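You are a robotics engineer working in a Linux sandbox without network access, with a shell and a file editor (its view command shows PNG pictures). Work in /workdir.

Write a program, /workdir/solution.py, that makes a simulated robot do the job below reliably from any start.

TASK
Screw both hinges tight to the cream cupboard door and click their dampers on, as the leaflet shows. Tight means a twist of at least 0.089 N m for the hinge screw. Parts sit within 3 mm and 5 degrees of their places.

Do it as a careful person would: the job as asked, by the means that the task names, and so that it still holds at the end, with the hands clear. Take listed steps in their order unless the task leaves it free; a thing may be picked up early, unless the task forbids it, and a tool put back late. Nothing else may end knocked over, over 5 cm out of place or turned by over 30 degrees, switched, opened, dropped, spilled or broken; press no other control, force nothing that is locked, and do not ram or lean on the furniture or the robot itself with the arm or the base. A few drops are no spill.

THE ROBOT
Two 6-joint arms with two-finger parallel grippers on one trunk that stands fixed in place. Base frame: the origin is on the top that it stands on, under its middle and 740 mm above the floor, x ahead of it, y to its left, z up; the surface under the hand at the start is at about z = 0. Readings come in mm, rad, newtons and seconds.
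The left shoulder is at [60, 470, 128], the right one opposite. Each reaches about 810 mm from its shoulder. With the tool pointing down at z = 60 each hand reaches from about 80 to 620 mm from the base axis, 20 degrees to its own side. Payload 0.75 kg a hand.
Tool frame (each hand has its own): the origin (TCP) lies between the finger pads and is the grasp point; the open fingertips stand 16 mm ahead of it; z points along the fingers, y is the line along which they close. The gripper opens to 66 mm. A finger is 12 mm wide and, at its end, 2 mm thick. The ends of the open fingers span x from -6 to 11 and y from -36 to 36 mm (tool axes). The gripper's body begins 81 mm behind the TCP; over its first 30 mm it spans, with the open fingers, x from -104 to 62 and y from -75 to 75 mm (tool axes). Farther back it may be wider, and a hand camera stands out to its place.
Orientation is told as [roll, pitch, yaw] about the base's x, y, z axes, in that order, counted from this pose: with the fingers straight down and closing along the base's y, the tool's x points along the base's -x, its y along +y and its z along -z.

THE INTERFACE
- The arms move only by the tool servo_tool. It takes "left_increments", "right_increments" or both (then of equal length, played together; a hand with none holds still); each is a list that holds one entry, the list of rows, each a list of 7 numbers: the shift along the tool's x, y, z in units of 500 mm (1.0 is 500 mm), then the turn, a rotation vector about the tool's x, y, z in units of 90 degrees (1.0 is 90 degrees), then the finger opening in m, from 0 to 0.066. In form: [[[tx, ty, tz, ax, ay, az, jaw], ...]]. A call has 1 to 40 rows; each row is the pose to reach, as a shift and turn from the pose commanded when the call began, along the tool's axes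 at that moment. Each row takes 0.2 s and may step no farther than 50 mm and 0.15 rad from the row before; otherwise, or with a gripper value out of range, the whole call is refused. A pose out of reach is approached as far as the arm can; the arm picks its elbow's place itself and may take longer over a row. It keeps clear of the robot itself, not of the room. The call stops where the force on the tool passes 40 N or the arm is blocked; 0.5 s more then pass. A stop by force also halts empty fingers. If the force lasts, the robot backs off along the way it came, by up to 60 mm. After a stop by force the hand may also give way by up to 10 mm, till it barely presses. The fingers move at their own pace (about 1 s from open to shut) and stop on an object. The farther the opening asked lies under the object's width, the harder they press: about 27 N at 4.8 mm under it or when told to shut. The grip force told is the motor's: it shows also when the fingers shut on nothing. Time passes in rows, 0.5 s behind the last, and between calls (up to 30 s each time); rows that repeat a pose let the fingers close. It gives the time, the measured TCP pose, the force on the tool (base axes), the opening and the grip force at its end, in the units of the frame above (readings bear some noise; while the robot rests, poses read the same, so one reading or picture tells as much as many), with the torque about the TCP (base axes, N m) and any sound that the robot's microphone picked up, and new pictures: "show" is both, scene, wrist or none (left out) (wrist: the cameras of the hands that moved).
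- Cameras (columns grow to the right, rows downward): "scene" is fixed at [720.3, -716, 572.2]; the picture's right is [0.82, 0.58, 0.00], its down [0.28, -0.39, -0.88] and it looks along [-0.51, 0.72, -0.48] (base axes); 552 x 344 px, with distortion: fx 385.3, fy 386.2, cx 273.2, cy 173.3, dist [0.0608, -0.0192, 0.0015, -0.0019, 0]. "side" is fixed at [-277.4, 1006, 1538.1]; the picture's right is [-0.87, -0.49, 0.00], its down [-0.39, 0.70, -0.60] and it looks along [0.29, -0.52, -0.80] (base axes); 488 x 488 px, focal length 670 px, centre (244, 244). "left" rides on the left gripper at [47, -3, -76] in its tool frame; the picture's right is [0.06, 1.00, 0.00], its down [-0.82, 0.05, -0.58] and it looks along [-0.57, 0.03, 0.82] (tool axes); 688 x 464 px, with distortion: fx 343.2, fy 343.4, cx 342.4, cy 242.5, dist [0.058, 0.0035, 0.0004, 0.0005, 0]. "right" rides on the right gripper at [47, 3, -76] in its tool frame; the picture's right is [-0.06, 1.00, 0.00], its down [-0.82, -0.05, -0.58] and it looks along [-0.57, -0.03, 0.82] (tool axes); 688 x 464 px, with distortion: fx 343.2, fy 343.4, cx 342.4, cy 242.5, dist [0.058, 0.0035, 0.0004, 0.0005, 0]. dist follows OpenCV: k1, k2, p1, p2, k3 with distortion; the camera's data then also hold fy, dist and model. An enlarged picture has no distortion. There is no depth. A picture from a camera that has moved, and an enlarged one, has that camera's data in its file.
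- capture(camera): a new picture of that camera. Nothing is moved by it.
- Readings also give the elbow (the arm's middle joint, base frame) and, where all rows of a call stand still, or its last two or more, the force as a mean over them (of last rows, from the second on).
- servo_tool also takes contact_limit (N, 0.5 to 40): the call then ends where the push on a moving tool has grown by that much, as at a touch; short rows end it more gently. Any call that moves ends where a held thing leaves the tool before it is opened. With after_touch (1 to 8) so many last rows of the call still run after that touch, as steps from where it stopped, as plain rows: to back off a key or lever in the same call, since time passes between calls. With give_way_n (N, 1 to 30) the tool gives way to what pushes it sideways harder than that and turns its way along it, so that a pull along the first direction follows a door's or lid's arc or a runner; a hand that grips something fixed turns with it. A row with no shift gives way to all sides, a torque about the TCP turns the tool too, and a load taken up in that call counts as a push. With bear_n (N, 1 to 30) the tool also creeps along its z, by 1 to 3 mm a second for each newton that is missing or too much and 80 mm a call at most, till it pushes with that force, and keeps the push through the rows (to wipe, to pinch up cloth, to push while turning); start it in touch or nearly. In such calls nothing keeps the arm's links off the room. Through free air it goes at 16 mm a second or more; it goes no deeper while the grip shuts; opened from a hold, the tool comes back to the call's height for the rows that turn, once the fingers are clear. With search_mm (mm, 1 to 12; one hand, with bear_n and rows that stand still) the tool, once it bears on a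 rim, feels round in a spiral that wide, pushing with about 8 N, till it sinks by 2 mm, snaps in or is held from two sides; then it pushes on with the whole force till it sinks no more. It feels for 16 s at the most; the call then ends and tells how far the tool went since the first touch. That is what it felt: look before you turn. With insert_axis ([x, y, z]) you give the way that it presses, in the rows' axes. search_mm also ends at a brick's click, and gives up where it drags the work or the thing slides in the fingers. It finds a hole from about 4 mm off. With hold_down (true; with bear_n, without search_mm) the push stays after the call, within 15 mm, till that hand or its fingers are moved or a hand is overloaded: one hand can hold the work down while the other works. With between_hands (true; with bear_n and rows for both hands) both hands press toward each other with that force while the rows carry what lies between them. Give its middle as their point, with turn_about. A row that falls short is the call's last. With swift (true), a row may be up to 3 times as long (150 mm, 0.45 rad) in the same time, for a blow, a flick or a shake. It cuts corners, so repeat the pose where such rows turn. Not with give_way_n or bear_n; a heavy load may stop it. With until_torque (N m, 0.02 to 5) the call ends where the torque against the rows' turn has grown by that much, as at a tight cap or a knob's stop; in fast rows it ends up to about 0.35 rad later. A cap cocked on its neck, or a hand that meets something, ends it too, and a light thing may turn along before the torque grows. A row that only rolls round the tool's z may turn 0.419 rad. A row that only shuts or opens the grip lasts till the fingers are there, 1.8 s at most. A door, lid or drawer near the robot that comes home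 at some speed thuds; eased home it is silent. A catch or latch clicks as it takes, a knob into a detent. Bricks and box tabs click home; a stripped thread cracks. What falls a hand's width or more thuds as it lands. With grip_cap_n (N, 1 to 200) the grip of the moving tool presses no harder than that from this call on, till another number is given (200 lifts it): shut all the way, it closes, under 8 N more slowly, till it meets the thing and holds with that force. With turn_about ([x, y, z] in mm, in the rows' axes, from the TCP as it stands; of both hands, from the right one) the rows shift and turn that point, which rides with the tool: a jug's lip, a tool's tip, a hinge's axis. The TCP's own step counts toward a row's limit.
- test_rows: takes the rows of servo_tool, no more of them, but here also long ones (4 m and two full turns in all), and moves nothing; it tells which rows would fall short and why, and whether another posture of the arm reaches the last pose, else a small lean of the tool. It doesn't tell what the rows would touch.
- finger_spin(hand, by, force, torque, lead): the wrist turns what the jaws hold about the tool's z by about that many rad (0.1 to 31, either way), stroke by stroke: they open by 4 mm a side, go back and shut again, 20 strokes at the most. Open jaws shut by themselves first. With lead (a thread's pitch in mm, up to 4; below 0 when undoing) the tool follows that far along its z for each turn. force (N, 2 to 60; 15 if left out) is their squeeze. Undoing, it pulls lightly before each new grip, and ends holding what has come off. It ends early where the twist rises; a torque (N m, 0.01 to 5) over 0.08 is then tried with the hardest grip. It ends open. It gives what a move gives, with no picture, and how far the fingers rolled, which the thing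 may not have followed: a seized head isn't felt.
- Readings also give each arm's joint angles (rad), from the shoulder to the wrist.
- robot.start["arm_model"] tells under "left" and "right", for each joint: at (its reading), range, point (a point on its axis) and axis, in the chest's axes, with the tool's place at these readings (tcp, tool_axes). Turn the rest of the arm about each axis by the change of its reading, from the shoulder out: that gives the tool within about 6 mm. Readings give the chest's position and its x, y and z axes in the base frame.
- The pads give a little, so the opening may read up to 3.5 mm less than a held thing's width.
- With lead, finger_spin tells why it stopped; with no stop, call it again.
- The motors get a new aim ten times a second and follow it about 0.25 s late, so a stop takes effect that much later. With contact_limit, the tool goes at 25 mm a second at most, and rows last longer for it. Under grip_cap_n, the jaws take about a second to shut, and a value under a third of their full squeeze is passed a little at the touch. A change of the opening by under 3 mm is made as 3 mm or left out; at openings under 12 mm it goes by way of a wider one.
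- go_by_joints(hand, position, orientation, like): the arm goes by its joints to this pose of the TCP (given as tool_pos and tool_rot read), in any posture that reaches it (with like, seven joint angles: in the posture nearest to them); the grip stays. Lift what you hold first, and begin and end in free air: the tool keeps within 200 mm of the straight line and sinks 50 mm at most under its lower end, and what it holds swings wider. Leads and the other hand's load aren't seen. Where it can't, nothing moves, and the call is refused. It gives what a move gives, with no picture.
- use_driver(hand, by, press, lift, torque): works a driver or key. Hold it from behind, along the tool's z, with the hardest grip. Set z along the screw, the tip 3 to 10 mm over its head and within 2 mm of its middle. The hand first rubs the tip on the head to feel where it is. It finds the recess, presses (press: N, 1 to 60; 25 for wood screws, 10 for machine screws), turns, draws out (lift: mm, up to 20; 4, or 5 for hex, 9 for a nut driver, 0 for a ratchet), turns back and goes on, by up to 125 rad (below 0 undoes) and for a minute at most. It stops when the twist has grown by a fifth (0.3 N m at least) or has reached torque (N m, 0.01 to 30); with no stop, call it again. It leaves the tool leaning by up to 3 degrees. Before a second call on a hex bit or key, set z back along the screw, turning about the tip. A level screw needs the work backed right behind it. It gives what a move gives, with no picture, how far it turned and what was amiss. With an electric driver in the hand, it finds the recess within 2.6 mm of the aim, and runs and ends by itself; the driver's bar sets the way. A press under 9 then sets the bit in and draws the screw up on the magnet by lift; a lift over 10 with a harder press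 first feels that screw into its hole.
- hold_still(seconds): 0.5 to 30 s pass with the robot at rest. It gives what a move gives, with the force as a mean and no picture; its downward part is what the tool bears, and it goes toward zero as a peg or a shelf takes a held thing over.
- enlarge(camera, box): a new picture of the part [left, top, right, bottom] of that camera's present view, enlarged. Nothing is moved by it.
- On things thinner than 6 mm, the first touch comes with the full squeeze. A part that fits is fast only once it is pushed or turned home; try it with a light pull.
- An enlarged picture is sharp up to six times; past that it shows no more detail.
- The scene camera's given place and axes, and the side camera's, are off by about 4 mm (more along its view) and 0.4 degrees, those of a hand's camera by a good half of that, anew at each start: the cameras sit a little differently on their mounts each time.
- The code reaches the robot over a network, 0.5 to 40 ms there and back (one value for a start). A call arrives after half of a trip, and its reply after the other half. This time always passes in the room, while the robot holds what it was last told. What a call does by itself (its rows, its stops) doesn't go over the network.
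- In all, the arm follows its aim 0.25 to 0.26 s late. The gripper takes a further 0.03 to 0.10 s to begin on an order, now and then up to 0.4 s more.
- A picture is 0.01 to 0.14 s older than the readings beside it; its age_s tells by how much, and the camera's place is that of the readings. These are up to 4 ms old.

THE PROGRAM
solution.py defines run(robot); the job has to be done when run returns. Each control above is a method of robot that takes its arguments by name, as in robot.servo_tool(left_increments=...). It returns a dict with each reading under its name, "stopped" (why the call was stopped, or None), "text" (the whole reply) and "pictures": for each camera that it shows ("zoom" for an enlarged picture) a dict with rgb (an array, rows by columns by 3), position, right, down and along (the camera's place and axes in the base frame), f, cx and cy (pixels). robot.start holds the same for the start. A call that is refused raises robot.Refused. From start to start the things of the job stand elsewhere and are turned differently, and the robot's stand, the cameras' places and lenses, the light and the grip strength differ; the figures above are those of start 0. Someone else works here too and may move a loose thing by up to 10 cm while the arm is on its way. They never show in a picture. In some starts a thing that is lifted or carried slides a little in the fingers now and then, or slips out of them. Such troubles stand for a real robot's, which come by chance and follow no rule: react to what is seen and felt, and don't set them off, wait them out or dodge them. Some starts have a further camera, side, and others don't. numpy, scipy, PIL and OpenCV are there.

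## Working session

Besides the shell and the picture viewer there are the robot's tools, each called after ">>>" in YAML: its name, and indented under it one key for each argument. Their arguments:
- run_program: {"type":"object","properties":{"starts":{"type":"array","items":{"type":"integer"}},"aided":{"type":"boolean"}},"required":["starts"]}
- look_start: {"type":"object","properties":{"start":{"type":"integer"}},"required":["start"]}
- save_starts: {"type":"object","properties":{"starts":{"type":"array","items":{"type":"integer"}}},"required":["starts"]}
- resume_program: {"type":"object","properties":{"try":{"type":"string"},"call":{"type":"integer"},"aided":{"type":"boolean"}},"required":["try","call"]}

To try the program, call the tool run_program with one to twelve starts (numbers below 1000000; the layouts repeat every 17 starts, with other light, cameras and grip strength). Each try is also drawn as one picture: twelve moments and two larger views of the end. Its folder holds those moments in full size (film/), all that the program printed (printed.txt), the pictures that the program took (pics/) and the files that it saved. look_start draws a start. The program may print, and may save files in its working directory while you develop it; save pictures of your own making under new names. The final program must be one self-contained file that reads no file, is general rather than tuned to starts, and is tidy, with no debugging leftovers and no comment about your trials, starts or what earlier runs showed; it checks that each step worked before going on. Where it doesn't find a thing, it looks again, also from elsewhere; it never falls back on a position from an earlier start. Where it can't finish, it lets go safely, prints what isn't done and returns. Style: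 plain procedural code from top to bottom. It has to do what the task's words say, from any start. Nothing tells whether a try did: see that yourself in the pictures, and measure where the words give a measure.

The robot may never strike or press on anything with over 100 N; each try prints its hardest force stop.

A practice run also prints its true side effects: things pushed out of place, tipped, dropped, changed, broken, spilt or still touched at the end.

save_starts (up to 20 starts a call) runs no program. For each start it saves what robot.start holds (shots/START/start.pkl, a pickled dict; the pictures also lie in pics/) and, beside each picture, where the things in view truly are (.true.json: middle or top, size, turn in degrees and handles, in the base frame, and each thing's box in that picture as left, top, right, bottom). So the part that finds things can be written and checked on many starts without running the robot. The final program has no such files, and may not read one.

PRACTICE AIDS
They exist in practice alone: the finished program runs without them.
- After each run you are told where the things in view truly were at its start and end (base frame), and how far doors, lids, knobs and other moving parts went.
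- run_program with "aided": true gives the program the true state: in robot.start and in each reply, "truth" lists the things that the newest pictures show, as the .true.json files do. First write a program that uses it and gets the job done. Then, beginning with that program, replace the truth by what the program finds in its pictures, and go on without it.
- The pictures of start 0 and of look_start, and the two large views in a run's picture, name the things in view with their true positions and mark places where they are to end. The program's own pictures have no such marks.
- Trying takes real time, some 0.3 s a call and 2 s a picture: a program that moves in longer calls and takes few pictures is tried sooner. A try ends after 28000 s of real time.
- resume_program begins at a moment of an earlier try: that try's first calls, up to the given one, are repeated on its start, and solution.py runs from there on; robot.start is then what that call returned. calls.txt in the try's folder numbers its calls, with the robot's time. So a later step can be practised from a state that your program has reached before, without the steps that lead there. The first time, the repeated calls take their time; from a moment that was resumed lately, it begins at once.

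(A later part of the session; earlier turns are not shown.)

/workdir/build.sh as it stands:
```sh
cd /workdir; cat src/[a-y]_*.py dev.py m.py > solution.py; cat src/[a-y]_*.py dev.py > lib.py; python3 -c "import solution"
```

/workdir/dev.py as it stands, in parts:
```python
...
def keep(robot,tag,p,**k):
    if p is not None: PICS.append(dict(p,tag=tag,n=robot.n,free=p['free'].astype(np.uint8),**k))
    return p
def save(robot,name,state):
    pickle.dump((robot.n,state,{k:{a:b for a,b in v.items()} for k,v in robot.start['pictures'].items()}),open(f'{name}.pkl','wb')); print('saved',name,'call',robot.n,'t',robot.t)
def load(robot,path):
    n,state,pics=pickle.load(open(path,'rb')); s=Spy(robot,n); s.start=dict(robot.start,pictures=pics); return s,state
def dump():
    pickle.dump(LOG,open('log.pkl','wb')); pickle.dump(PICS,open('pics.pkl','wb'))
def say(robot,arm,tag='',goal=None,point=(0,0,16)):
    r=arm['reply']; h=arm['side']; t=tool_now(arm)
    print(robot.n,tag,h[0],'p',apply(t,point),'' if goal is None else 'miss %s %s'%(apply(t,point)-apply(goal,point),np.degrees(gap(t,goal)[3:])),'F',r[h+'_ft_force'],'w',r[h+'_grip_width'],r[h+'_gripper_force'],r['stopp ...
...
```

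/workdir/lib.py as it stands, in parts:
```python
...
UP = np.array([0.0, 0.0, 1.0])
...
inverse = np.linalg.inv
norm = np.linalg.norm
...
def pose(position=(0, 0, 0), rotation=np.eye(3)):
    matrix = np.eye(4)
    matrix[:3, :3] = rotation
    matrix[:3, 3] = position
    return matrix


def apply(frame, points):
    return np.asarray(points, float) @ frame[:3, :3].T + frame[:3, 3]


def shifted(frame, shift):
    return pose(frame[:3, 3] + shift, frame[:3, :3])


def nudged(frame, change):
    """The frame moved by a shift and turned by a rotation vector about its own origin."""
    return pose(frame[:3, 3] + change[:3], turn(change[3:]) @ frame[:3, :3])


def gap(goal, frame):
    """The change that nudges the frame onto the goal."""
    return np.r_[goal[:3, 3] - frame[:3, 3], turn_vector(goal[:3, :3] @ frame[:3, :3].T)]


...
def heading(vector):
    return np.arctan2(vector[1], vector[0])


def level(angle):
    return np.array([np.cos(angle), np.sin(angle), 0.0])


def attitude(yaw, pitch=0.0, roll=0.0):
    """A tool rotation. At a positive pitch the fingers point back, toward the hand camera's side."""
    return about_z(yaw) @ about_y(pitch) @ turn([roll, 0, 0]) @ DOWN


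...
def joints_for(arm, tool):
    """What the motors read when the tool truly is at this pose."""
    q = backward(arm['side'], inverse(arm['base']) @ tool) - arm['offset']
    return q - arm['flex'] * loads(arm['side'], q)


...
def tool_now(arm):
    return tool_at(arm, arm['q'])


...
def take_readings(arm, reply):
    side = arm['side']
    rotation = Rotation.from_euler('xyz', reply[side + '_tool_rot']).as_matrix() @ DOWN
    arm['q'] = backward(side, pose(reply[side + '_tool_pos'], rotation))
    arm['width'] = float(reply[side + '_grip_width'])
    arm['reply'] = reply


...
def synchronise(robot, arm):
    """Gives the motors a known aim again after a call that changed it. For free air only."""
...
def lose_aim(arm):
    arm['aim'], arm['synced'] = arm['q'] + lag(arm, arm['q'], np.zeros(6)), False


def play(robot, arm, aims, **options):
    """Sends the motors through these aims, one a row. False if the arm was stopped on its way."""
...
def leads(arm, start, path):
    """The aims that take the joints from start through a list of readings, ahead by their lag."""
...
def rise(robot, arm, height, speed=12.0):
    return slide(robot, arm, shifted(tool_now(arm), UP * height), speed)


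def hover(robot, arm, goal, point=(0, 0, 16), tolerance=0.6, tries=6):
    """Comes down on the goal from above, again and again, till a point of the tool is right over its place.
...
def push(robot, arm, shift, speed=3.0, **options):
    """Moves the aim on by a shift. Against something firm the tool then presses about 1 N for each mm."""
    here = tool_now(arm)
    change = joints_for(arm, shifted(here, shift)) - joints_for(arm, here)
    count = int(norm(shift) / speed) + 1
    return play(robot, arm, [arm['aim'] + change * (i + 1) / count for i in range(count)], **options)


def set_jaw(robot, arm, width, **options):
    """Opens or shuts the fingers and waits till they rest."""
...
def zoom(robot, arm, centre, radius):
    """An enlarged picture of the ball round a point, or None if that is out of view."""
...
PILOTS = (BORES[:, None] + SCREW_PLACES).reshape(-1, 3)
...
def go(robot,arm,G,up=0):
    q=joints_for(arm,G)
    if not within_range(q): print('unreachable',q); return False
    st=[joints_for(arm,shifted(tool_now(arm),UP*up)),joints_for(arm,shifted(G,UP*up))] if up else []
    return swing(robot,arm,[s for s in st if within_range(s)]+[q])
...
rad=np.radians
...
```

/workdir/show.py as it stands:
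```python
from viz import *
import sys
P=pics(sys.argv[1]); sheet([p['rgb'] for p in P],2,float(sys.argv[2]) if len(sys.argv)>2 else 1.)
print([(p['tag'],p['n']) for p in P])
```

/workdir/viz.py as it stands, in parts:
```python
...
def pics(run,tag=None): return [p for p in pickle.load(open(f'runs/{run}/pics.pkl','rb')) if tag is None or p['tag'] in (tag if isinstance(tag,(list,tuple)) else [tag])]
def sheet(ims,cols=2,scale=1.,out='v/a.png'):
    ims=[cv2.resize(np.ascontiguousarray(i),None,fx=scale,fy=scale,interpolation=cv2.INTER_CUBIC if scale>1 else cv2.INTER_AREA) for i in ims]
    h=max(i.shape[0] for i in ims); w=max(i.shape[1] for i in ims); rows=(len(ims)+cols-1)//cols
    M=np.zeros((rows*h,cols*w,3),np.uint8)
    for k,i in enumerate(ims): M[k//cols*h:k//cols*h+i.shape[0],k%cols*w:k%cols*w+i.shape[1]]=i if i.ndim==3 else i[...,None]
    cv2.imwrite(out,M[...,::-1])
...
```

View /workdir/v/a.png

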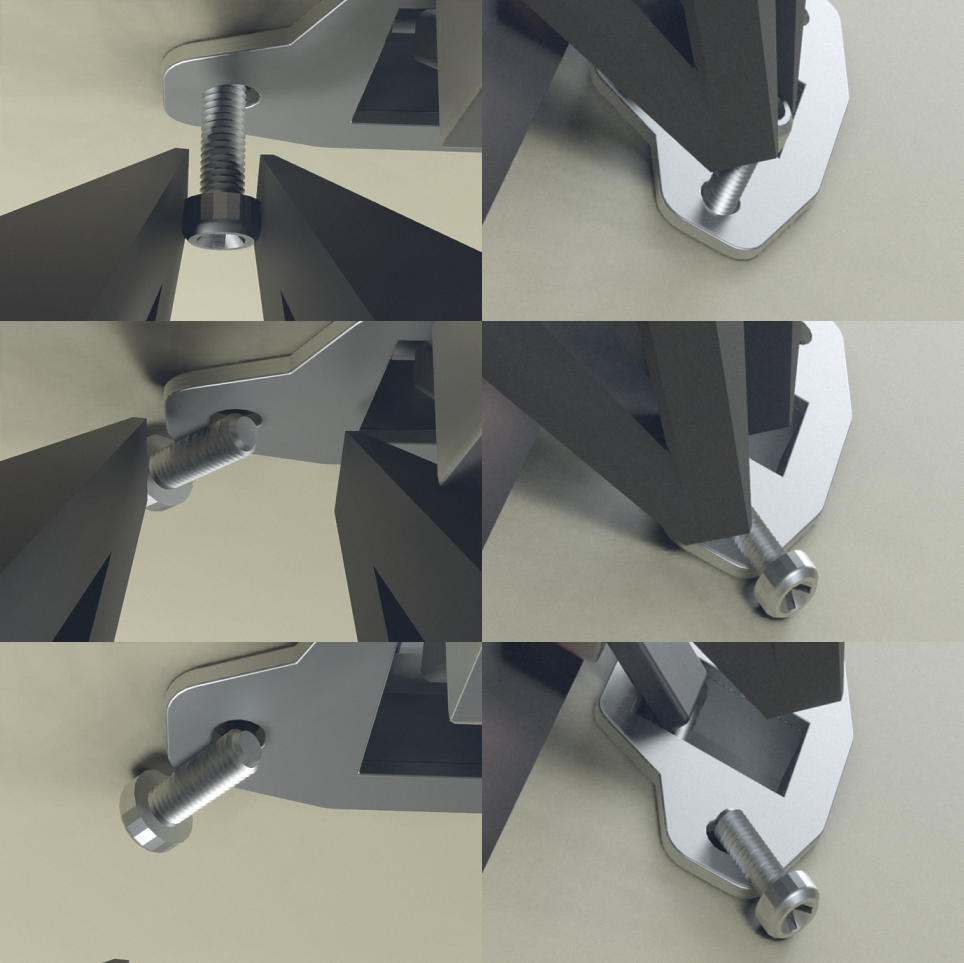

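```bash
cd /workdir; cat >> dev.py <<'EOF'
def stroke(robot,arm,end,below=()):
    aside=np.cross(UP,level(arm['q'][0]))
    path=[joints_for(arm,shifted(end,UP*up+aside*off)) for up,off in ((10,0),(16,3),(20,7),(20,3.5),(18,0),(13.5,0),(9,0),(4.5,0),(0,0))+tuple((b,0) for b in below)]
    return play(robot,arm,leads(arm,arm['q'],path))
def hov(robot,arm,goal,point,tol=.4,tries=6):
    correction,hub=np.zeros(6),pose(point)
    for attempt in range(tries):
        end=nudged(goal@hub,correction)@inverse(hub); stroke(robot,arm,end)
        miss=gap(goal@hub,tool_now(arm)@hub); print('   stroke',miss[:3])
        if norm(miss[:2])<tol*(1+.12*attempt) and abs(miss[2])<2.5: break
        correction+=miss*(.9 if attempt==0 else .5)
    return end
EOF
cat > m.py <<'EOF'
def run(robot):
    robot,(arms,h,G)=load(robot,'/workdir/runs/020_start6/hov.pkl')
    try: main(robot,arms,h,G)
    finally: dump()
def main(robot,arms,h,G):
    L,R=arms['left'],arms['right']
    P=PILOTS[1]; tip=apply(h,[0,0,-15])
    def both(tag):
        keep(robot,tag,zoom(robot,L,P+[0,0,10],18),tool=tool_now(L),h=h); keep(robot,tag,zoom(robot,R,P+[0,0,10],18),tool=tool_now(L),h=h)
    end=hov(robot,L,shifted(G,[0,-.5,5.5]),tip)
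    for k in range(4):
        stroke(robot,L,end,(-3,-6,-9)); say(robot,L,'plunge',G,tip)
        z=apply(tool_now(L),tip)[2]
        if z<16.9: break
        end=shifted(end,[0,.4,0])
    both('in'); save(robot,'in',(arms,h,G))
    set_jaw(robot,L,22); say(robot,L,'open',G,tip); both('open')
    rise(robot,L,25); both('released')
    save(robot,'stand',(arms,h,G))
EOF
sh build.sh
```

```text
(no output)
```

>>> resume_program:
  try: "020_start6"
  call: 280

```text
start 6: the program ran to its end; ended at 374 s after 13 calls; force stops 0; side effects: none; picture: runs/023_start6/film.png
truly, at the start (base frame, mm): cup hinge middle [524.0, 346.0, 11.0], turned -81.0 degrees; cup hinge middle [234.0, 77.0, 11.0], turned 119.0 degrees; hinge damper middle [221.0, 215.0, 9.0], turned 54.0 degrees; hinge screw middle [215.0, -134.0, 3.0], turned -92.0 degrees; hinge screw middle [284.0, -38.0, 4.0], turned -102.0 degrees; hinge damper middle [490.0, 447.0, 9.0], turned 102.0 degrees; hinge screw middle [177.0, -38.0, 4.0], turned -159.0 degrees; hinge screw middle [89.0, -168.0, 3.0], turned 180.0 degrees; cupboard door middle [430.0, 30.0, 9.0], turned -90.0 degrees; electric cross screwdriver middle [466.0, -263.0, 159.0], turned -100.0 degrees; way bar (green end pushed in: it drives in; red: o middle [462.0, -262.0, 108.0], slid to 5.0 (shut -5.0, open 5.0); cross screwdriver middle [452.0, -346.0, 101.0], turned -100.0 degrees; tool block middle [460.0, -306.0, 35.0], turned -100.0 degrees; leaflet middle [707.0, 92.0, 133.0], turned -90.0 degrees
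truly, at the end (base frame, mm): cup hinge middle [294.0, 130.0, 22.0], turned -90.0 degrees; cup hinge middle [234.0, 77.0, 11.0], turned 119.0 degrees; hinge damper middle [221.0, 215.0, 9.0], turned 54.0 degrees; hinge screw middle [215.0, -134.0, 3.0], turned -92.0 degrees; hinge screw middle [284.0, -38.0, 4.0], turned -102.0 degrees; hinge damper middle [490.0, 447.0, 9.0], turned 102.0 degrees; hinge screw middle [335.0, 106.0, 25.0], turned 176.0 degrees; hinge screw middle [89.0, -168.0, 3.0], turned 180.0 degrees; cupboard door middle [430.0, 30.0, 9.0], turned -90.0 degrees; way bar (green end pushed in: it drives in; red: o middle [462.0, -262.0, 108.0], slid to 5.0 (shut -5.0, open 5.0); electric cross screwdriver middle [466.0, -263.0, 159.0], turned -100.0 degrees; tool block middle [460.0, -306.0, 35.0], turned -100.0 degrees; cross screwdriver middle [452.0, -346.0, 101.0], turned -100.0 degrees; leaflet middle [707.0, 92.0, 133.0], turned -90.0 degrees
truly, parts that move: way bar (green end pushed in: it drives in; red: o slides from -5 (shut) to 5 (open) mm: 5 at the start, 5 to 5 on the way, 5 at the end
   stroke [-0.75  1.82 -0.88]
   stroke [ 0.49 -1.21  1.23]
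   stroke [ 0.05 -0.05 -0.13]
284 plunge l p [-93.97  73.81  18.52] miss [ 0.53 -2.19  0.52] [-0.42 -0.58 -0.1 ] F [-1.0, 4.1, 7.9] w 8.0 33.2 
285 plunge l p [-94.27  75.71  15.99] miss [ 0.23 -0.29 -2.01] [-0.02 -0.12  0.03] F [0.7, 1.1, 5.8] w 8.0 32.8 
saved in call 287 t 371.3
288 open l p [-94.37  76.26  13.17] miss [ 0.13  0.26 -4.83] [ 0.32 -0.    0.15] F [0.1, 2.8, 2.2] w 21.8 0.0 
saved stand call 293 t 374.0
```

```bash
cd /workdir; python3 show.py 023_start6 .7
```

```text
[('in', 286), ('in', 287), ('open', 289), ('open', 290), ('released', 292), ('released', 293)]
```

View /workdir/v/a.png

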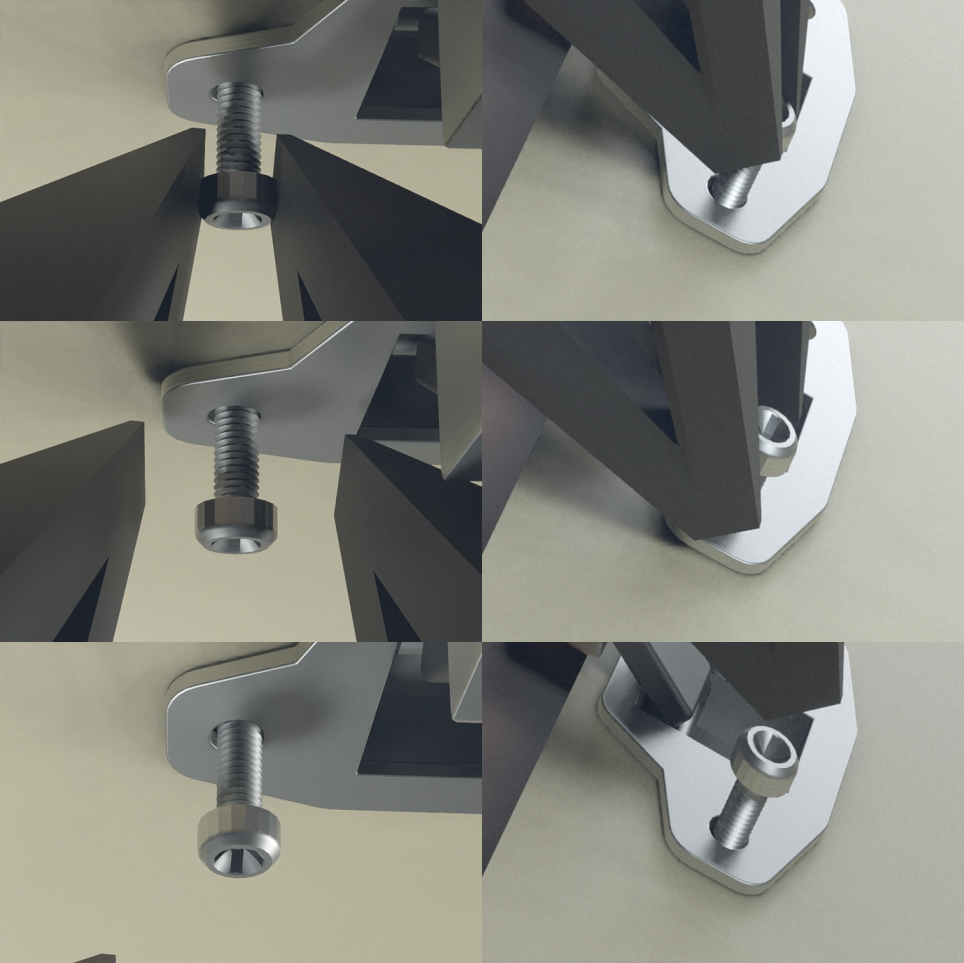

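```bash
cd /workdir; cat > m.py <<'EOF'
def run(robot):
    robot,(arms,h,G)=load(robot,'/workdir/runs/023_start6/stand.pkl')
    try: main(robot,arms,h,G)
    finally: dump()
def main(robot,arms,h,G):
    L,R=arms['left'],arms['right']
    P=PILOTS[1]; tip=apply(h,[0,0,-15])
    def both(tag):
        keep(robot,tag,zoom(robot,L,P+[0,0,10],18),tool=tool_now(L),h=h); keep(robot,tag,zoom(robot,R,P+[0,0,10],18),tool=tool_now(L),h=h)
    head=P+[0,0,-2.3+15+1.4]
    c=[(pose(head+[0,0,13.5],attitude(rad(y))),0) for y in range(0,360,15)]
    G=min((G for G,_ in c),key=lambda G:abs(joints_for(L,G)[5]))
    go(robot,L,shifted(G,UP*25),15)
    hov(robot,L,G,(0,0,14),.5); say(robot,L,'hover',G)
    both('over')
    save(robot,'hov',(arms,h,G))
    for k in range(2):
        r=robot.finger_spin(hand='left',by=12,force=15,torque=.12,lead=.8); take_readings(L,r); print(r['text'].split('chest axes')[1].split('\n',1)[1],r['time'],L['q'],r['left_moment']); say(robot,L,'spun',G)
        both('spun')
    save(robot,'st',(arms,h,G))
EOF
sh build.sh
```

```text
(no output)
```

>>> resume_program:
  try: "023_start6"
  call: 293

```text
start 6: the program ran to its end; ended at 487 s after 14 calls; force stops 0; side effects: hinge cup0 is still touched; picture: runs/024_start6/film.png
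truly, at the start (base frame, mm): cup hinge middle [524.0, 346.0, 11.0], turned -81.0 degrees; cup hinge middle [234.0, 77.0, 11.0], turned 119.0 degrees; hinge damper middle [221.0, 215.0, 9.0], turned 54.0 degrees; hinge screw middle [215.0, -134.0, 3.0], turned -92.0 degrees; hinge screw middle [284.0, -38.0, 4.0], turned -102.0 degrees; hinge damper middle [490.0, 447.0, 9.0], turned 102.0 degrees; hinge screw middle [177.0, -38.0, 4.0], turned -159.0 degrees; hinge screw middle [89.0, -168.0, 3.0], turned 180.0 degrees; cupboard door middle [430.0, 30.0, 9.0], turned -90.0 degrees; electric cross screwdriver middle [466.0, -263.0, 159.0], turned -100.0 degrees; way bar (green end pushed in: it drives in; red: o middle [462.0, -262.0, 108.0], slid to 5.0 (shut -5.0, open 5.0); cross screwdriver middle [452.0, -346.0, 101.0], turned -100.0 degrees; tool block middle [460.0, -306.0, 35.0], turned -100.0 degrees; leaflet middle [707.0, 92.0, 133.0], turned -90.0 degrees
truly, at the end (base frame, mm): cup hinge middle [294.0, 129.0, 22.0], turned -91.0 degrees; cup hinge middle [234.0, 77.0, 11.0], turned 119.0 degrees; hinge damper middle [221.0, 215.0, 9.0], turned 54.0 degrees; hinge screw middle [215.0, -134.0, 3.0], turned -92.0 degrees; hinge screw middle [284.0, -38.0, 4.0], turned -102.0 degrees; hinge damper middle [490.0, 447.0, 9.0], turned 102.0 degrees; hinge screw middle [335.0, 105.0, 25.0], turned 54.0 degrees; hinge screw middle [89.0, -168.0, 3.0], turned 180.0 degrees; cupboard door middle [430.0, 29.0, 9.0], turned -90.0 degrees; way bar (green end pushed in: it drives in; red: o middle [462.0, -262.0, 108.0], slid to 5.0 (shut -5.0, open 5.0); electric cross screwdriver middle [466.0, -263.0, 159.0], turned -100.0 degrees; tool block middle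 [460.0, -306.0, 35.0], turned -100.0 degrees; cross screwdriver middle [452.0, -346.0, 101.0], turned -100.0 degrees; leaflet middle [707.0, 92.0, 133.0], turned -90.0 degrees
truly, parts that move: way bar (green end pushed in: it drives in; red: o slides from -5 (shut) to 5 (open) mm: 5 at the start, 5 to 5 on the way, 5 at the end
   stroke [ 0.22  0.56 -0.  ]
   stroke [-1.17 -0.12  0.72]
   stroke [0.95 0.05 0.17]
   stroke [-0.12  0.85 -0.23]
   stroke [ 0.6  -0.01 -0.3 ]
299 hover l p [-95.11  76.01  29.9 ] miss [-0.61  0.01  0.3 ] [-0.02  0.1  -0.03] F [0.2, -1.2, 3.4] w 21.8 0.0 
saved hov call 301 t 390.6
fingers rolled: 0.332
strokes: 2
stopped: the twist at the wrist rose to the torque asked for 403.9 [-0.89  0.43  1.59 -0.09  1.1   0.65] [0.05, 0.1, -0.06]
302 spun l p [-94.45  76.5   27.28] miss [ 0.05  0.5  -2.32] [ -0.33  -0.14 -44.06] F [2.3, -2.7, -0.3] w 16.0 0.1 the twist at the wrist rose to the torque asked for
fingers rolled: 1.955
strokes: 4
stopped: the grip shut on nothing 487.3 [-0.85  0.42  1.62 -0.08  1.06  1.98] [0.08, 0.1, -0.01]
305 spun l p [-81.02  93.15  20.57] miss [13.48 17.15 -9.03] [   0.23   -0.78 -117.57] F [0.2, -0.3, 3.7] w 0.0 7.9 the grip shut on nothing
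saved st call 307 t 487.3
```

```bash
cd /workdir; python3 show.py 024_start6 .7
```

```text
[('over', 300), ('over', 301), ('spun', 303), ('spun', 304), ('spun', 306), ('spun', 307)]
```

View /workdir/v/a.png

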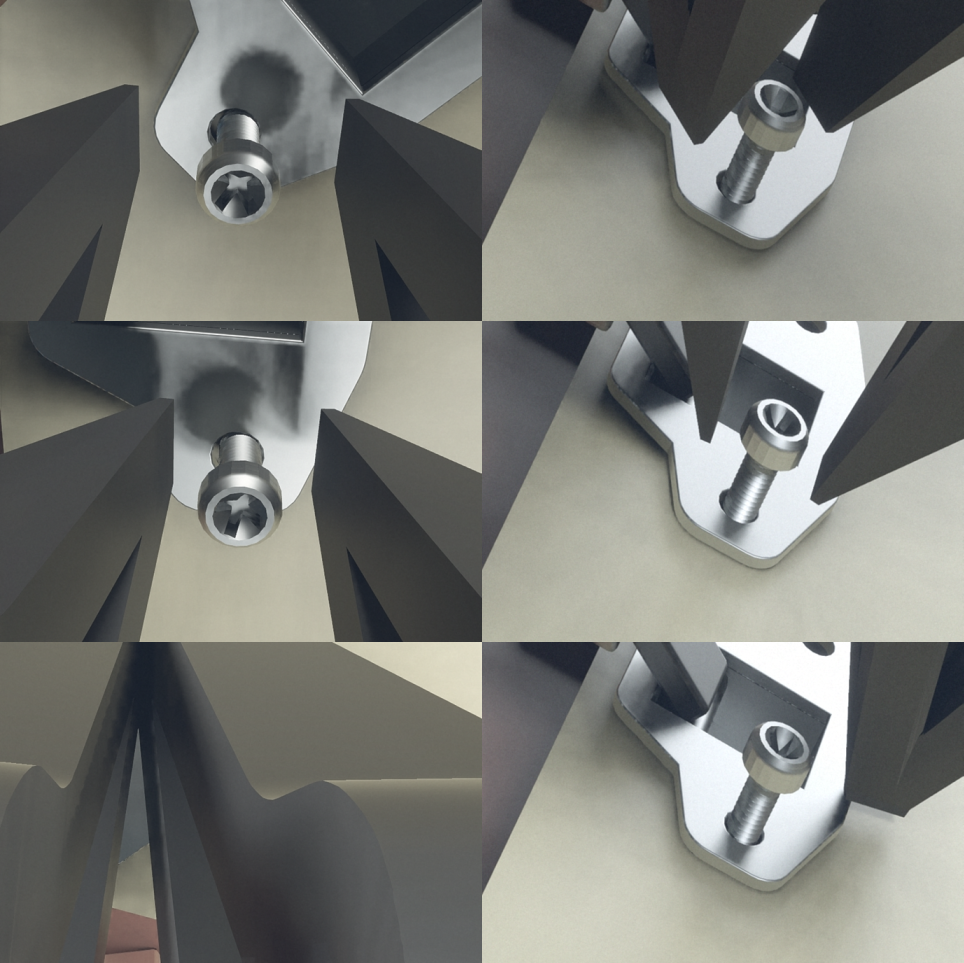

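```bash
cd /workdir; cat >> dev.py <<'EOF'
def roll_to(robot,arm,angle,pre=0,post=0,step=.41,**opt):
    d=angle-arm['aim'][5]; n=int(abs(d)/step)+1
    rows=[[0,0,0,0,0,float(d*t/(np.pi/2)),arm['jaw']/1000] for t in [0]*pre+[(i+1)/n for i in range(n)]+[1]*post]
    r=robot.servo_tool(**{arm['side']+'_increments':[rows]},**opt); take_readings(arm,r)
    arm['aim']=arm['aim']+np.r_[0,0,0,0,0,d]
    return r
EOF
cat > m.py <<'EOF'
def run(robot):
    robot,(arms,h,G)=load(robot,'/workdir/runs/024_start6/hov.pkl')
    try: main(robot,arms,h,G)
    finally: dump()
def main(robot,arms,h,G):
    L,R=arms['left'],arms['right']
    P=PILOTS[1]
    def both(tag):
        keep(robot,tag,zoom(robot,L,P+[0,0,10],18)); keep(robot,tag,zoom(robot,R,P+[0,0,10],18))
    def rep(tag):
        r=L['reply']; print(robot.n,tag,apply(tool_now(L),[0,0,16])-P,'F',r['left_ft_force'],'M',r['left_moment'],'w',r['left_grip_width'],r['left_gripper_force'],'lag %.1f'%(1000*(L['aim'][5]-L['q'][5])),r['stopped'] or '',[k for k in r if 'sound' in k or 'heard' in k])
    L['jaw']=17
    for k in range(11):
        roll_to(robot,L,-2.85); rep('back')
        L['jaw']=0
        roll_to(robot,L,2.85,pre=2,grip_cap_n=15); rep('turn')
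        if k in(0,5,10): both('t')
        set_jaw(robot,L,17)
        push(robot,L,-UP*.72)
    save(robot,'st',(arms,h,G))
EOF
sh build.sh
```

```text
(no output)
```

>>> resume_program:
  try: "024_start6"
  call: 301

```text
start 6: the program ran to its end; ended at 492 s after 50 calls; force stops 0; side effects: hinge screw2 is still touched; picture: runs/025_start6/film.png
truly, at the start (base frame, mm): cup hinge middle [524.0, 346.0, 11.0], turned -81.0 degrees; cup hinge middle [234.0, 77.0, 11.0], turned 119.0 degrees; hinge damper middle [221.0, 215.0, 9.0], turned 54.0 degrees; hinge screw middle [215.0, -134.0, 3.0], turned -92.0 degrees; hinge screw middle [284.0, -38.0, 4.0], turned -102.0 degrees; hinge damper middle [490.0, 447.0, 9.0], turned 102.0 degrees; hinge screw middle [177.0, -38.0, 4.0], turned -159.0 degrees; hinge screw middle [89.0, -168.0, 3.0], turned 180.0 degrees; cupboard door middle [430.0, 30.0, 9.0], turned -90.0 degrees; electric cross screwdriver middle [466.0, -263.0, 159.0], turned -100.0 degrees; way bar (green end pushed in: it drives in; red: o middle [462.0, -262.0, 108.0], slid to 5.0 (shut -5.0, open 5.0); cross screwdriver middle [452.0, -346.0, 101.0], turned -100.0 degrees; tool block middle [460.0, -306.0, 35.0], turned -100.0 degrees; leaflet middle [707.0, 92.0, 133.0], turned -90.0 degrees
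truly, at the end (base frame, mm): cup hinge middle [294.0, 129.0, 22.0], turned -90.0 degrees; cup hinge middle [234.0, 77.0, 11.0], turned 119.0 degrees; hinge damper middle [221.0, 215.0, 9.0], turned 54.0 degrees; hinge screw middle [215.0, -134.0, 3.0], turned -92.0 degrees; hinge screw middle [284.0, -38.0, 4.0], turned -102.0 degrees; hinge damper middle [490.0, 447.0, 9.0], turned 102.0 degrees; hinge screw middle [335.0, 105.0, 15.0], turned 174.0 degrees; hinge screw middle [89.0, -168.0, 3.0], turned 180.0 degrees; cupboard door middle [430.0, 29.0, 9.0], turned -90.0 degrees; way bar (green end pushed in: it drives in; red: o middle [462.0, -262.0, 108.0], slid to 5.0 (shut -5.0, open 5.0); electric cross screwdriver middle [466.0, -263.0, 159.0], turned -100.0 degrees; tool block middle [460.0, -306.0, 35.0], turned -100.0 degrees; cross screwdriver middle [452.0, -346.0, 101.0], turned -100.0 degrees; leaflet middle [707.0, 92.0, 133.0], turned -90.0 degrees
truly, parts that move: way bar (green end pushed in: it drives in; red: o slides from -5 (shut) to 5 (open) mm: 5 at the start, 5 to 5 on the way, 5 at the end
302 back [-0.96  0.84  9.52] F [0.7, 0.0, 1.7] M [0.0, -0.07, -0.13] w 16.8 0.0 lag -15.3  []
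303 turn [-1.5  1.   7.9] F [1.0, -2.0, 3.1] M [0.08, 0.01, 0.05] w 8.0 24.6 lag 12.2  []
308 back [-1.7   0.77  7.02] F [-0.1, 1.9, 1.2] M [0.14, 0.06, -0.17] w 16.8 0.0 lag -12.8  []
309 turn [-1.27  0.96  5.44] F [1.1, -0.8, 1.0] M [-0.11, -0.09, 0.16] w 8.0 21.2 lag 14.5  []
312 back [-2.24  1.23  5.42] F [0.0, 0.6, 0.9] M [0.1, -0.02, -0.15] w 17.0 0.0 lag -18.7  []
313 turn [-2.2   1.45  4.45] F [-0.5, -0.4, -0.3] M [0.02, -0.07, 0.08] w 8.0 21.7 lag 14.0  []
316 back [-2.31  1.11  4.35] F [-0.1, 0.8, 0.0] M [-0.02, -0.11, -0.12] w 17.0 0.0 lag -13.8  []
317 turn [-1.25  0.67  3.81] F [0.7, -1.1, 0.7] M [-0.1, -0.09, 0.11] w 8.2 13.4 lag 12.1  []
320 back [-2.13  1.97  3.66] F [1.1, -1.1, -0.4] M [0.01, -0.09, -0.13] w 17.2 0.0 lag -11.3  []
321 turn [-1.23  0.98  2.64] F [2.2, -2.3, -0.2] M [-0.04, -0.17, 0.11] w 8.0 21.1 lag 12.2  []
324 back [-2.47  1.01  2.92] F [0.3, 0.6, 0.3] M [-0.02, -0.12, -0.12] w 17.0 0.1 lag -11.7  []
325 turn [-1.27  0.97  2.72] F [0.8, -1.7, -0.2] M [-0.07, -0.11, 0.15] w 8.0 24.0 lag 8.4  []
330 back [-3.45  0.55  2.63] F [-1.0, 0.9, 0.9] M [-0.05, -0.17, -0.16] w 16.8 0.1 lag -15.6  []
331 turn [-1.79  1.23  2.57] F [1.5, -2.3, 2.2] M [0.15, 0.05, 0.11] w 8.2 19.1 lag 12.3  []
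334 back [-4.03 -1.18  2.75] F [0.8, -2.7, 0.8] M [0.0, -0.16, -0.15] w 17.0 0.0 lag -16.8  []
335 turn [6.16 4.4  2.84] F [3.9, -3.9, -0.4] M [0.06, 0.1, -0.09] w 0.0 26.0 lag 575.1 stopped in row 15 (left hand): the held thing left the tool; the commanded pose is now the measured one []
338 back [3.29 2.65 4.92] F [-2.0, 0.6, 2.7] M [0.08, 0.04, -0.18] w 17.2 0.8 lag 206.1  []
339 turn [7.56 5.43 4.57] F [-1.5, 1.4, 1.3] M [-0.08, -0.03, 0.11] w 0.0 23.4 lag 335.5 stopped in row 16 (left hand): the held thing left the tool; the commanded pose is now the measured one []
342 back [2.68 4.03 5.32] F [-7.4, 7.5, -0.5] M [-0.09, -0.1, -0.11] w 17.2 0.8 lag 203.0  []
343 turn [9.24 7.21 5.35] F [3.4, -3.7, 0.5] M [0.08, 0.11, -0.1] w 0.0 0.2 lag 3582.7 stopped in row 8 (left hand): the held thing left the tool; the commanded pose is now the measured one []
346 back [10.68  9.9   5.16] F [0.3, 2.7, -1.2] M [0.09, -0.06, -0.18] w 16.8 0.1 lag 202.9  []
347 turn [9.56 8.55 5.05] F [1.6, -3.0, -0.1] M [0.12, 0.02, 0.04] w 0.0 18.1 lag 221.5  []
saved st call 351 t 492.4
```

```bash
cd /workdir; python3 show.py 025_start6 .7
```

```text
[('t', 304), ('t', 305), ('t', 326), ('t', 327), ('t', 348), ('t', 349)]
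```

View /workdir/v/a.png

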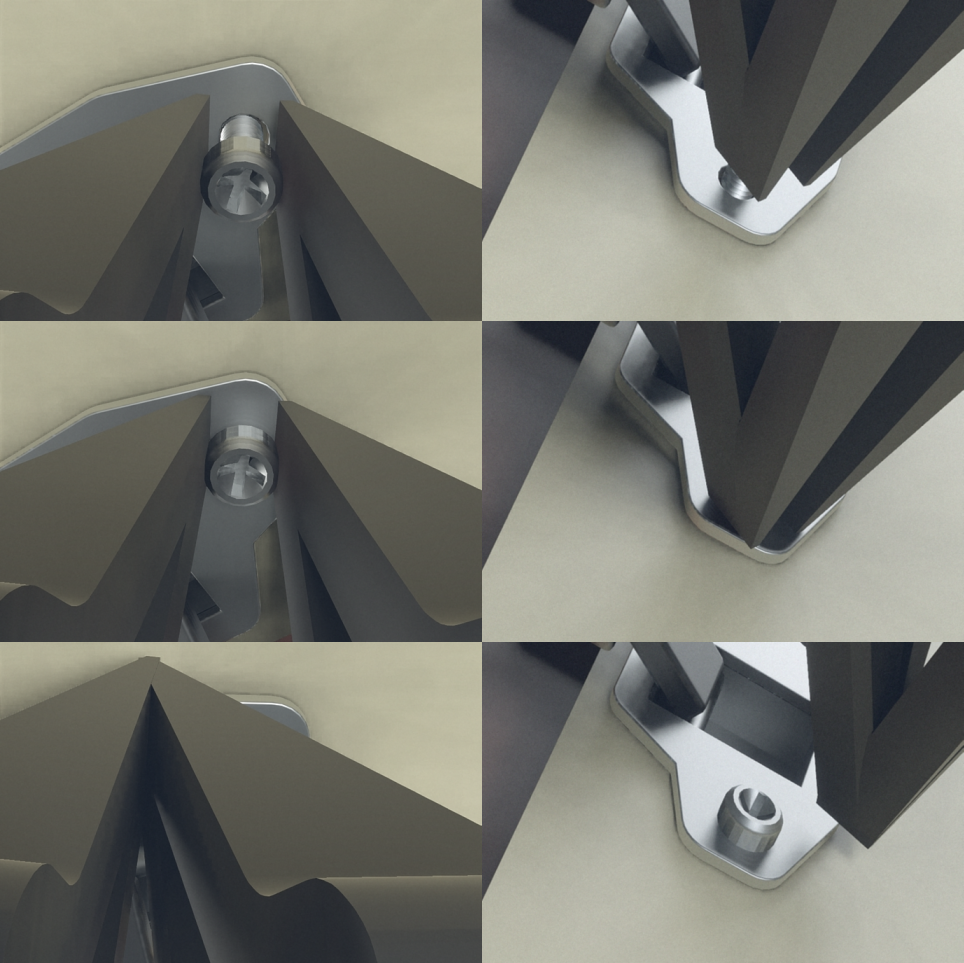

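```bash
cd /workdir; cat > m.py <<'EOF'
def run(robot):
    robot,(arms,h,G)=load(robot,'/workdir/runs/024_start6/hov.pkl')
    try: main(robot,arms,h,G)
    finally: dump()
def main(robot,arms,h,G):
    L,R=arms['left'],arms['right']
    P=PILOTS[1]
    def rep(tag,n=0):
        r=L['reply']; M=[r['left_moment'][2]]+[robot.hold_still(seconds=.5)['left_moment'][2] for i in range(n)]
        print(robot.n,tag,'q %.2f'%L['q'][5],apply(tool_now(L),[0,0,16])-P,'M %.3f'%np.mean(M),np.array(M) if n else '','w',r['left_grip_width'],r['left_gripper_force'],'lag %.1f'%(1000*(L['aim'][5]-L['q'][5])),r['stopped'] or '',[k for k in r if 'sound' in k or 'heard' in k])
    L['jaw']=17
    for k in range(6):
        roll_to(robot,L,-2.85)
        L['jaw']=0
        roll_to(robot,L,2.85,pre=2,grip_cap_n=15); rep('turn')
        set_jaw(robot,L,17)
    roll_to(robot,L,-2.85); L['jaw']=22
    G=pose(P+[-.5,.3,16+4.2],tool_now(L)[:3,:3]); G=pose(G[:3,3],attitude(heading(-G[:3,0])))
    hov(robot,L,G,(0,0,16),.6)
    keep(robot,'a',zoom(robot,R,P+[0,0,4],14))
    save(robot,'pre',(arms,h,G))
    set_jaw(robot,L,0,grip_cap_n=200); rep('shut',3)
    for k in range(14):
        r=roll_to(robot,L,L['aim'][5]+.4,step=.21); rep('step',3)
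        keep(robot,'s',zoom(robot,L,apply(tool_now(L),[0,0,13]),9))
        if r['stopped']: break
EOF
sh build.sh
```

```text
(no output)
```

>>> resume_program:
  try: "024_start6"
  call: 301

```text
start 6: the program ran to its end; ended at 514 s after 98 calls; force stops 0; side effects: hinge cup0 is still touched; hinge screw2 is still touched; picture: runs/026_start6/film.png
truly, at the start (base frame, mm): cup hinge middle [524.0, 346.0, 11.0], turned -81.0 degrees; cup hinge middle [234.0, 77.0, 11.0], turned 119.0 degrees; hinge damper middle [221.0, 215.0, 9.0], turned 54.0 degrees; hinge screw middle [215.0, -134.0, 3.0], turned -92.0 degrees; hinge screw middle [284.0, -38.0, 4.0], turned -102.0 degrees; hinge damper middle [490.0, 447.0, 9.0], turned 102.0 degrees; hinge screw middle [177.0, -38.0, 4.0], turned -159.0 degrees; hinge screw middle [89.0, -168.0, 3.0], turned 180.0 degrees; cupboard door middle [430.0, 30.0, 9.0], turned -90.0 degrees; electric cross screwdriver middle [466.0, -263.0, 159.0], turned -100.0 degrees; way bar (green end pushed in: it drives in; red: o middle [462.0, -262.0, 108.0], slid to 5.0 (shut -5.0, open 5.0); cross screwdriver middle [452.0, -346.0, 101.0], turned -100.0 degrees; tool block middle [460.0, -306.0, 35.0], turned -100.0 degrees; leaflet middle [707.0, 92.0, 133.0], turned -90.0 degrees
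truly, at the end (base frame, mm): cup hinge middle [294.0, 130.0, 22.0], turned -90.0 degrees; cup hinge middle [234.0, 77.0, 11.0], turned 119.0 degrees; hinge damper middle [221.0, 215.0, 9.0], turned 54.0 degrees; hinge screw middle [215.0, -134.0, 3.0], turned -92.0 degrees; hinge screw middle [284.0, -38.0, 4.0], turned -102.0 degrees; hinge damper middle [490.0, 447.0, 9.0], turned 102.0 degrees; hinge screw middle [335.0, 106.0, 14.0], turned 173.0 degrees; hinge screw middle [89.0, -168.0, 3.0], turned 180.0 degrees; cupboard door middle [429.0, 30.0, 9.0], turned -90.0 degrees; way bar (green end pushed in: it drives in; red: o middle [462.0, -262.0, 108.0], slid to 5.0 (shut -5.0, open 5.0); electric cross screwdriver middle [466.0, -263.0, 159.0], turned -100.0 degrees; tool block middle [460.0, -306.0, 35.0], turned -100.0 degrees; cross screwdriver middle [452.0, -346.0, 101.0], turned -100.0 degrees; leaflet middle [707.0, 92.0, 133.0], turned -90.0 degrees
truly, parts that move: way bar (green end pushed in: it drives in; red: o slides from -5 (shut) to 5 (open) mm: 5 at the start, 5 to 5 on the way, 5 at the end
303 turn q 2.84 [-1.49  0.88  7.5 ] M 0.080  w 8.0 24.3 lag 12.5  []
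306 turn q 2.84 [-1.59  1.12  5.63] M 0.150  w 8.0 21.6 lag 14.3  []
309 turn q 2.84 [-1.8   1.21  4.44] M 0.130  w 8.0 22.1 lag 12.1  []
312 turn q 2.83 [-0.9   0.69  5.14] M 0.150  w 8.2 12.8 lag 17.8  []
315 turn q 2.84 [-1.66  1.33  4.57] M 0.140  w 8.0 20.7 lag 14.7  []
318 turn q 2.84 [-1.33  1.02  3.44] M 0.140  w 8.0 25.2 lag 10.2  []
   stroke [-0.64 -0.19  0.82]
   stroke [ 0.5   1.08 -0.36]
   stroke [-0.03 -0.51 -0.35]
saved pre call 324 t 453.1
329 shut q -2.83 [-0.77  1.03  4.05] M -0.105 [-0.13 -0.1  -0.1  -0.09] w 7.8 33.1 lag -5.0  []
333 step q -2.44 [-0.64  0.9   3.87] M 0.100 [0.11 0.06 0.11 0.12] w 7.8 33.3 lag 7.5  []
338 step q -2.05 [-0.37  0.76  3.75] M 0.090 [0.09 0.08 0.09 0.1 ] w 7.8 32.5 lag 9.4  []
343 step q -1.64 [-0.21  0.54  3.52] M 0.088 [0.05 0.14 0.08 0.08] w 7.8 33.1 lag 6.4  []
348 step q -1.24 [0.09 0.51 3.6 ] M 0.065 [0.09 0.09 0.04 0.04] w 7.8 32.9 lag 6.6  []
353 step q -0.84 [-0.03  0.24  3.48] M 0.070 [0.05 0.1  0.06 0.07] w 7.8 33.2 lag 6.5  []
358 step q -0.44 [-0.2   0.27  3.39] M 0.090 [0.11 0.07 0.09 0.09] w 7.8 33.1 lag 5.8  []
363 step q -0.05 [-0.3   0.18  3.28] M 0.113 [0.1  0.13 0.1  0.12] w 7.8 32.8 lag 8.6  []
368 step q 0.36 [-0.39  0.11  3.18] M 0.068 [0.05 0.11 0.06 0.05] w 7.8 33.0 lag 8.3  []
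373 step q 0.75 [-0.56  0.09  3.09] M 0.128 [0.07 0.16 0.15 0.13] w 7.8 33.0 lag 9.0  []
378 step q 1.15 [-0.66  0.13  3.  ] M 0.125 [0.17 0.13 0.11 0.09] w 7.8 33.1 lag 10.4  []
383 step q 1.56 [-0.72  0.24  2.93] M 0.060 [0.09 0.06 0.07 0.02] w 7.8 33.3 lag 5.9  []
388 step q 1.96 [-1.08  0.05  2.51] M 0.128 [0.16 0.1  0.14 0.11] w 7.6 32.7 lag 6.9  []
393 step q 2.36 [-1.06  0.35  2.44] M 0.130 [0.21 0.12 0.11 0.08] w 8.0 32.8 lag 7.4  []
398 step q 2.76 [-1.38  0.95  2.44] M 0.125 [0.16 0.12 0.12 0.1 ] w 7.8 33.3 lag 6.4  []
```

```bash
cd /workdir; python3 -c "
from viz import *
P=pics('026_start6'); sheet([p['rgb'] for p in P],4,.5)"
```

```text
(no output)
```

View /workdir/v/a.png

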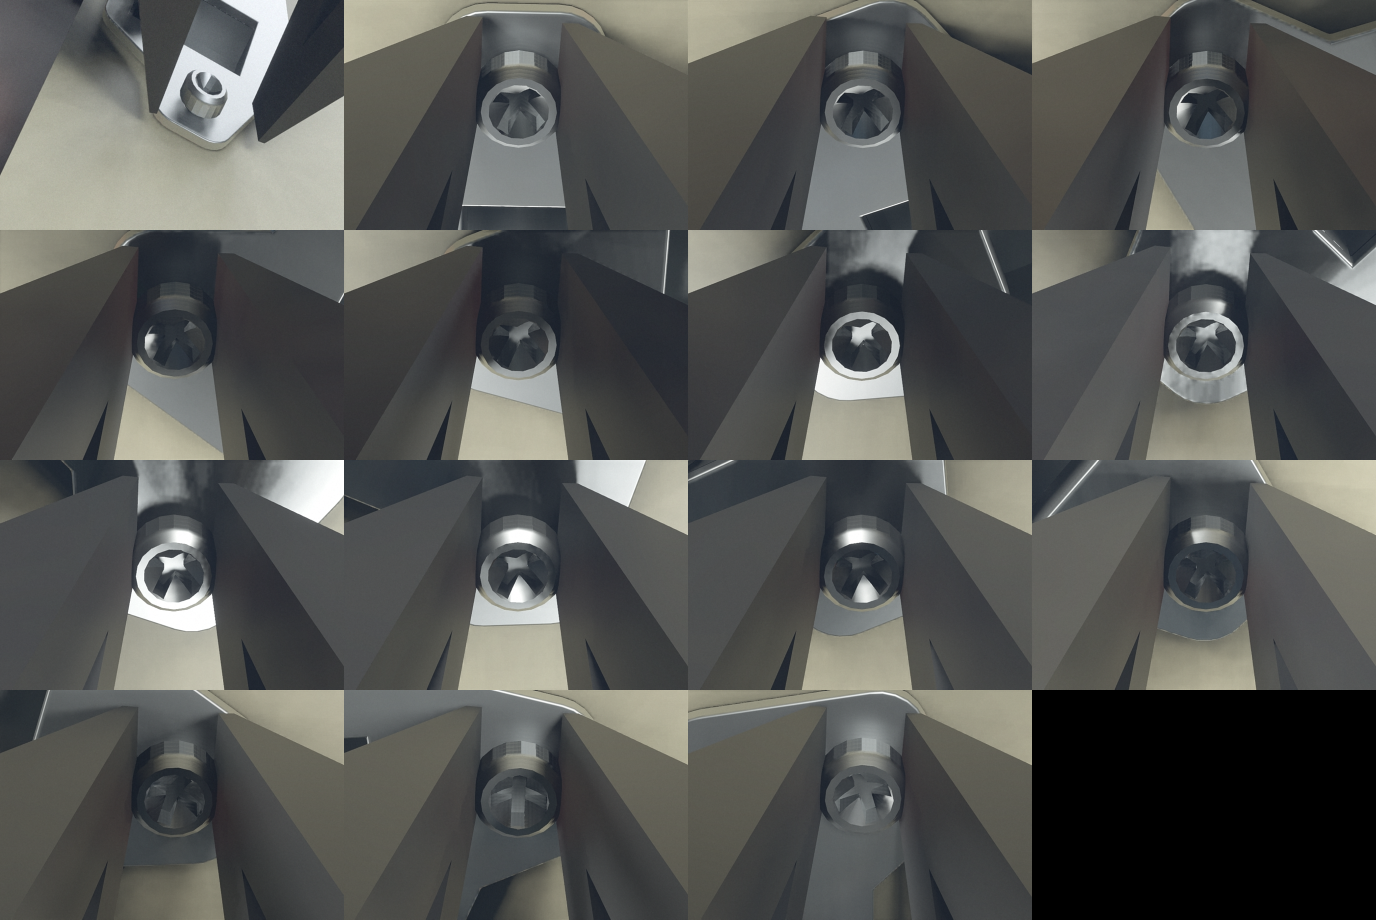

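```bash
cd /workdir; cat > m.py <<'EOF'
def run(robot):
    robot,(arms,h,G)=load(robot,'/workdir/runs/026_start6/pre.pkl')
    try: main(robot,arms,h,G)
    finally: dump()
def main(robot,arms,h,G):
    L,R=arms['left'],arms['right']
    P=PILOTS[1]
    def rep(tag):
        r=L['reply']
        print(robot.n,tag,'q %.2f'%L['q'][5],apply(tool_now(L),[0,0,16])-P,'M',r['left_moment'][2],'w',r['left_grip_width'],r['left_gripper_force'],r['stopped'] or '',[k for k in r if 'sound' in k or 'heard' in k])
    def again(q5):
        set_jaw(robot,L,22); rise(robot,L,15); lose_aim(L); synchronise(robot,L); roll_to(robot,L,q5)
        T=tool_now(L); G=pose(P+[-.5,.3,16+3.6],attitude(heading(-T[:3,0])))
        hover(robot,L,G,(0,0,16),.6); set_jaw(robot,L,0,grip_cap_n=200); rep('grip')
    set_jaw(robot,L,0,grip_cap_n=200); rep('shut')
    for X in(.02,.04,.04,.06,.06,.06):
        r=roll_to(robot,L,L['aim'][5]+.9,step=.15,until_torque=X); rep('X=%.2f'%X)
        if r['stopped']: lose_aim(L)
    for X in(.04,.07,.1,.13,.17,.22):
        again(-1.)
        r=roll_to(robot,L,L['aim'][5]+1.2,step=.15,until_torque=X); rep('X=%.2f'%X)
        keep(robot,'s',zoom(robot,L,apply(tool_now(L),[0,0,13]),9))
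EOF
sh build.sh
```

```text
(no output)
```

>>> resume_program:
  try: "026_start6"
  call: 324

```text
start 6: the program ran to its end; ended at 559 s after 67 calls; force stops 0; side effects: hinge cup0 is still touched; hinge screw2 is still touched; picture: runs/027_start6/film.png
truly, at the start (base frame, mm): cup hinge middle [524.0, 346.0, 11.0], turned -81.0 degrees; cup hinge middle [234.0, 77.0, 11.0], turned 119.0 degrees; hinge damper middle [221.0, 215.0, 9.0], turned 54.0 degrees; hinge screw middle [215.0, -134.0, 3.0], turned -92.0 degrees; hinge screw middle [284.0, -38.0, 4.0], turned -102.0 degrees; hinge damper middle [490.0, 447.0, 9.0], turned 102.0 degrees; hinge screw middle [177.0, -38.0, 4.0], turned -159.0 degrees; hinge screw middle [89.0, -168.0, 3.0], turned 180.0 degrees; cupboard door middle [430.0, 30.0, 9.0], turned -90.0 degrees; electric cross screwdriver middle [466.0, -263.0, 159.0], turned -100.0 degrees; way bar (green end pushed in: it drives in; red: o middle [462.0, -262.0, 108.0], slid to 5.0 (shut -5.0, open 5.0); cross screwdriver middle [452.0, -346.0, 101.0], turned -100.0 degrees; tool block middle [460.0, -306.0, 35.0], turned -100.0 degrees; leaflet middle [707.0, 92.0, 133.0], turned -90.0 degrees
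truly, at the end (base frame, mm): cup hinge middle [294.0, 130.0, 22.0], turned -90.0 degrees; cup hinge middle [234.0, 77.0, 11.0], turned 119.0 degrees; hinge damper middle [221.0, 215.0, 9.0], turned 54.0 degrees; hinge screw middle [215.0, -134.0, 3.0], turned -92.0 degrees; hinge screw middle [284.0, -38.0, 4.0], turned -102.0 degrees; hinge damper middle [490.0, 447.0, 9.0], turned 102.0 degrees; hinge screw middle [335.0, 106.0, 14.0], turned 170.0 degrees; hinge screw middle [89.0, -168.0, 3.0], turned 180.0 degrees; cupboard door middle [429.0, 30.0, 9.0], turned -90.0 degrees; way bar (green end pushed in: it drives in; red: o middle [462.0, -262.0, 108.0], slid to 5.0 (shut -5.0, open 5.0); electric cross screwdriver middle [466.0, -263.0, 159.0], turned -100.0 degrees; tool block middle [460.0, -306.0, 35.0], turned -100.0 degrees; cross screwdriver middle [452.0, -346.0, 101.0], turned -100.0 degrees; leaflet middle [707.0, 92.0, 133.0], turned -90.0 degrees
truly, parts that move: way bar (green end pushed in: it drives in; red: o slides from -5 (shut) to 5 (open) mm: 5 at the start, 5 to 5 on the way, 5 at the end
326 shut q -2.83 [-0.77  0.92  4.05] M -0.08 w 7.8 32.8  []
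327 X=0.02 q -1.95 [-0.19  0.76  3.84] M 0.12 w 7.8 33.1  []
328 X=0.04 q -1.05 [0.13 0.33 3.62] M 0.11 w 7.8 32.6  []
329 X=0.04 q -0.14 [-0.02 -0.15  3.26] M 0.07 w 7.8 33.3  []
330 X=0.06 q 0.75 [-0.45 -0.3   3.  ] M 0.09 w 7.8 33.5  []
331 X=0.06 q 1.66 [-0.77  0.    2.6 ] M 0.11 w 7.8 32.7  []
332 X=0.06 q 2.55 [-1.53  0.69  2.57] M 0.2 w 7.8 32.8  []
340 grip q -0.98 [-0.95  0.14  3.46] M -0.07 w 7.3 32.7  []
341 X=0.04 q -0.08 [-1.08  0.93  3.54] M -0.14 w 7.6 32.8 stopped in row 8 (left hand): the torque grew by the amount asked; the commanded pose is now the measured one []
351 grip q -0.98 [-0.88  0.2   2.28] M -0.04 w 7.8 33.1  []
352 X=0.07 q 0.20 [-0.45  0.31  2.36] M 0.1 w 7.8 32.4  []
361 grip q -0.99 [0.41 0.1  2.54] M -0.08 w 7.8 33.7  []
362 X=0.10 q 0.20 [-0.12 -0.25  2.48] M 0.11 w 7.8 33.5  []
370 grip q -0.99 [-0.51  0.06  3.61] M -0.08 w 7.3 33.3  []
371 X=0.13 q 0.19 [-0.5   0.29  3.29] M 0.12 w 7.3 32.8  []
380 grip q -0.98 [-0.39  0.15  2.77] M -0.04 w 7.8 33.3  []
381 X=0.17 q 0.20 [-0.77  0.64  2.47] M 0.15 w 7.8 32.7  []
389 grip q -0.98 [-0.57  0.19  2.89] M -0.1 w 7.8 33.5  []
390 X=0.22 q 0.20 [-0.39  0.1   2.51] M 0.15 w 7.8 33.2  []
```

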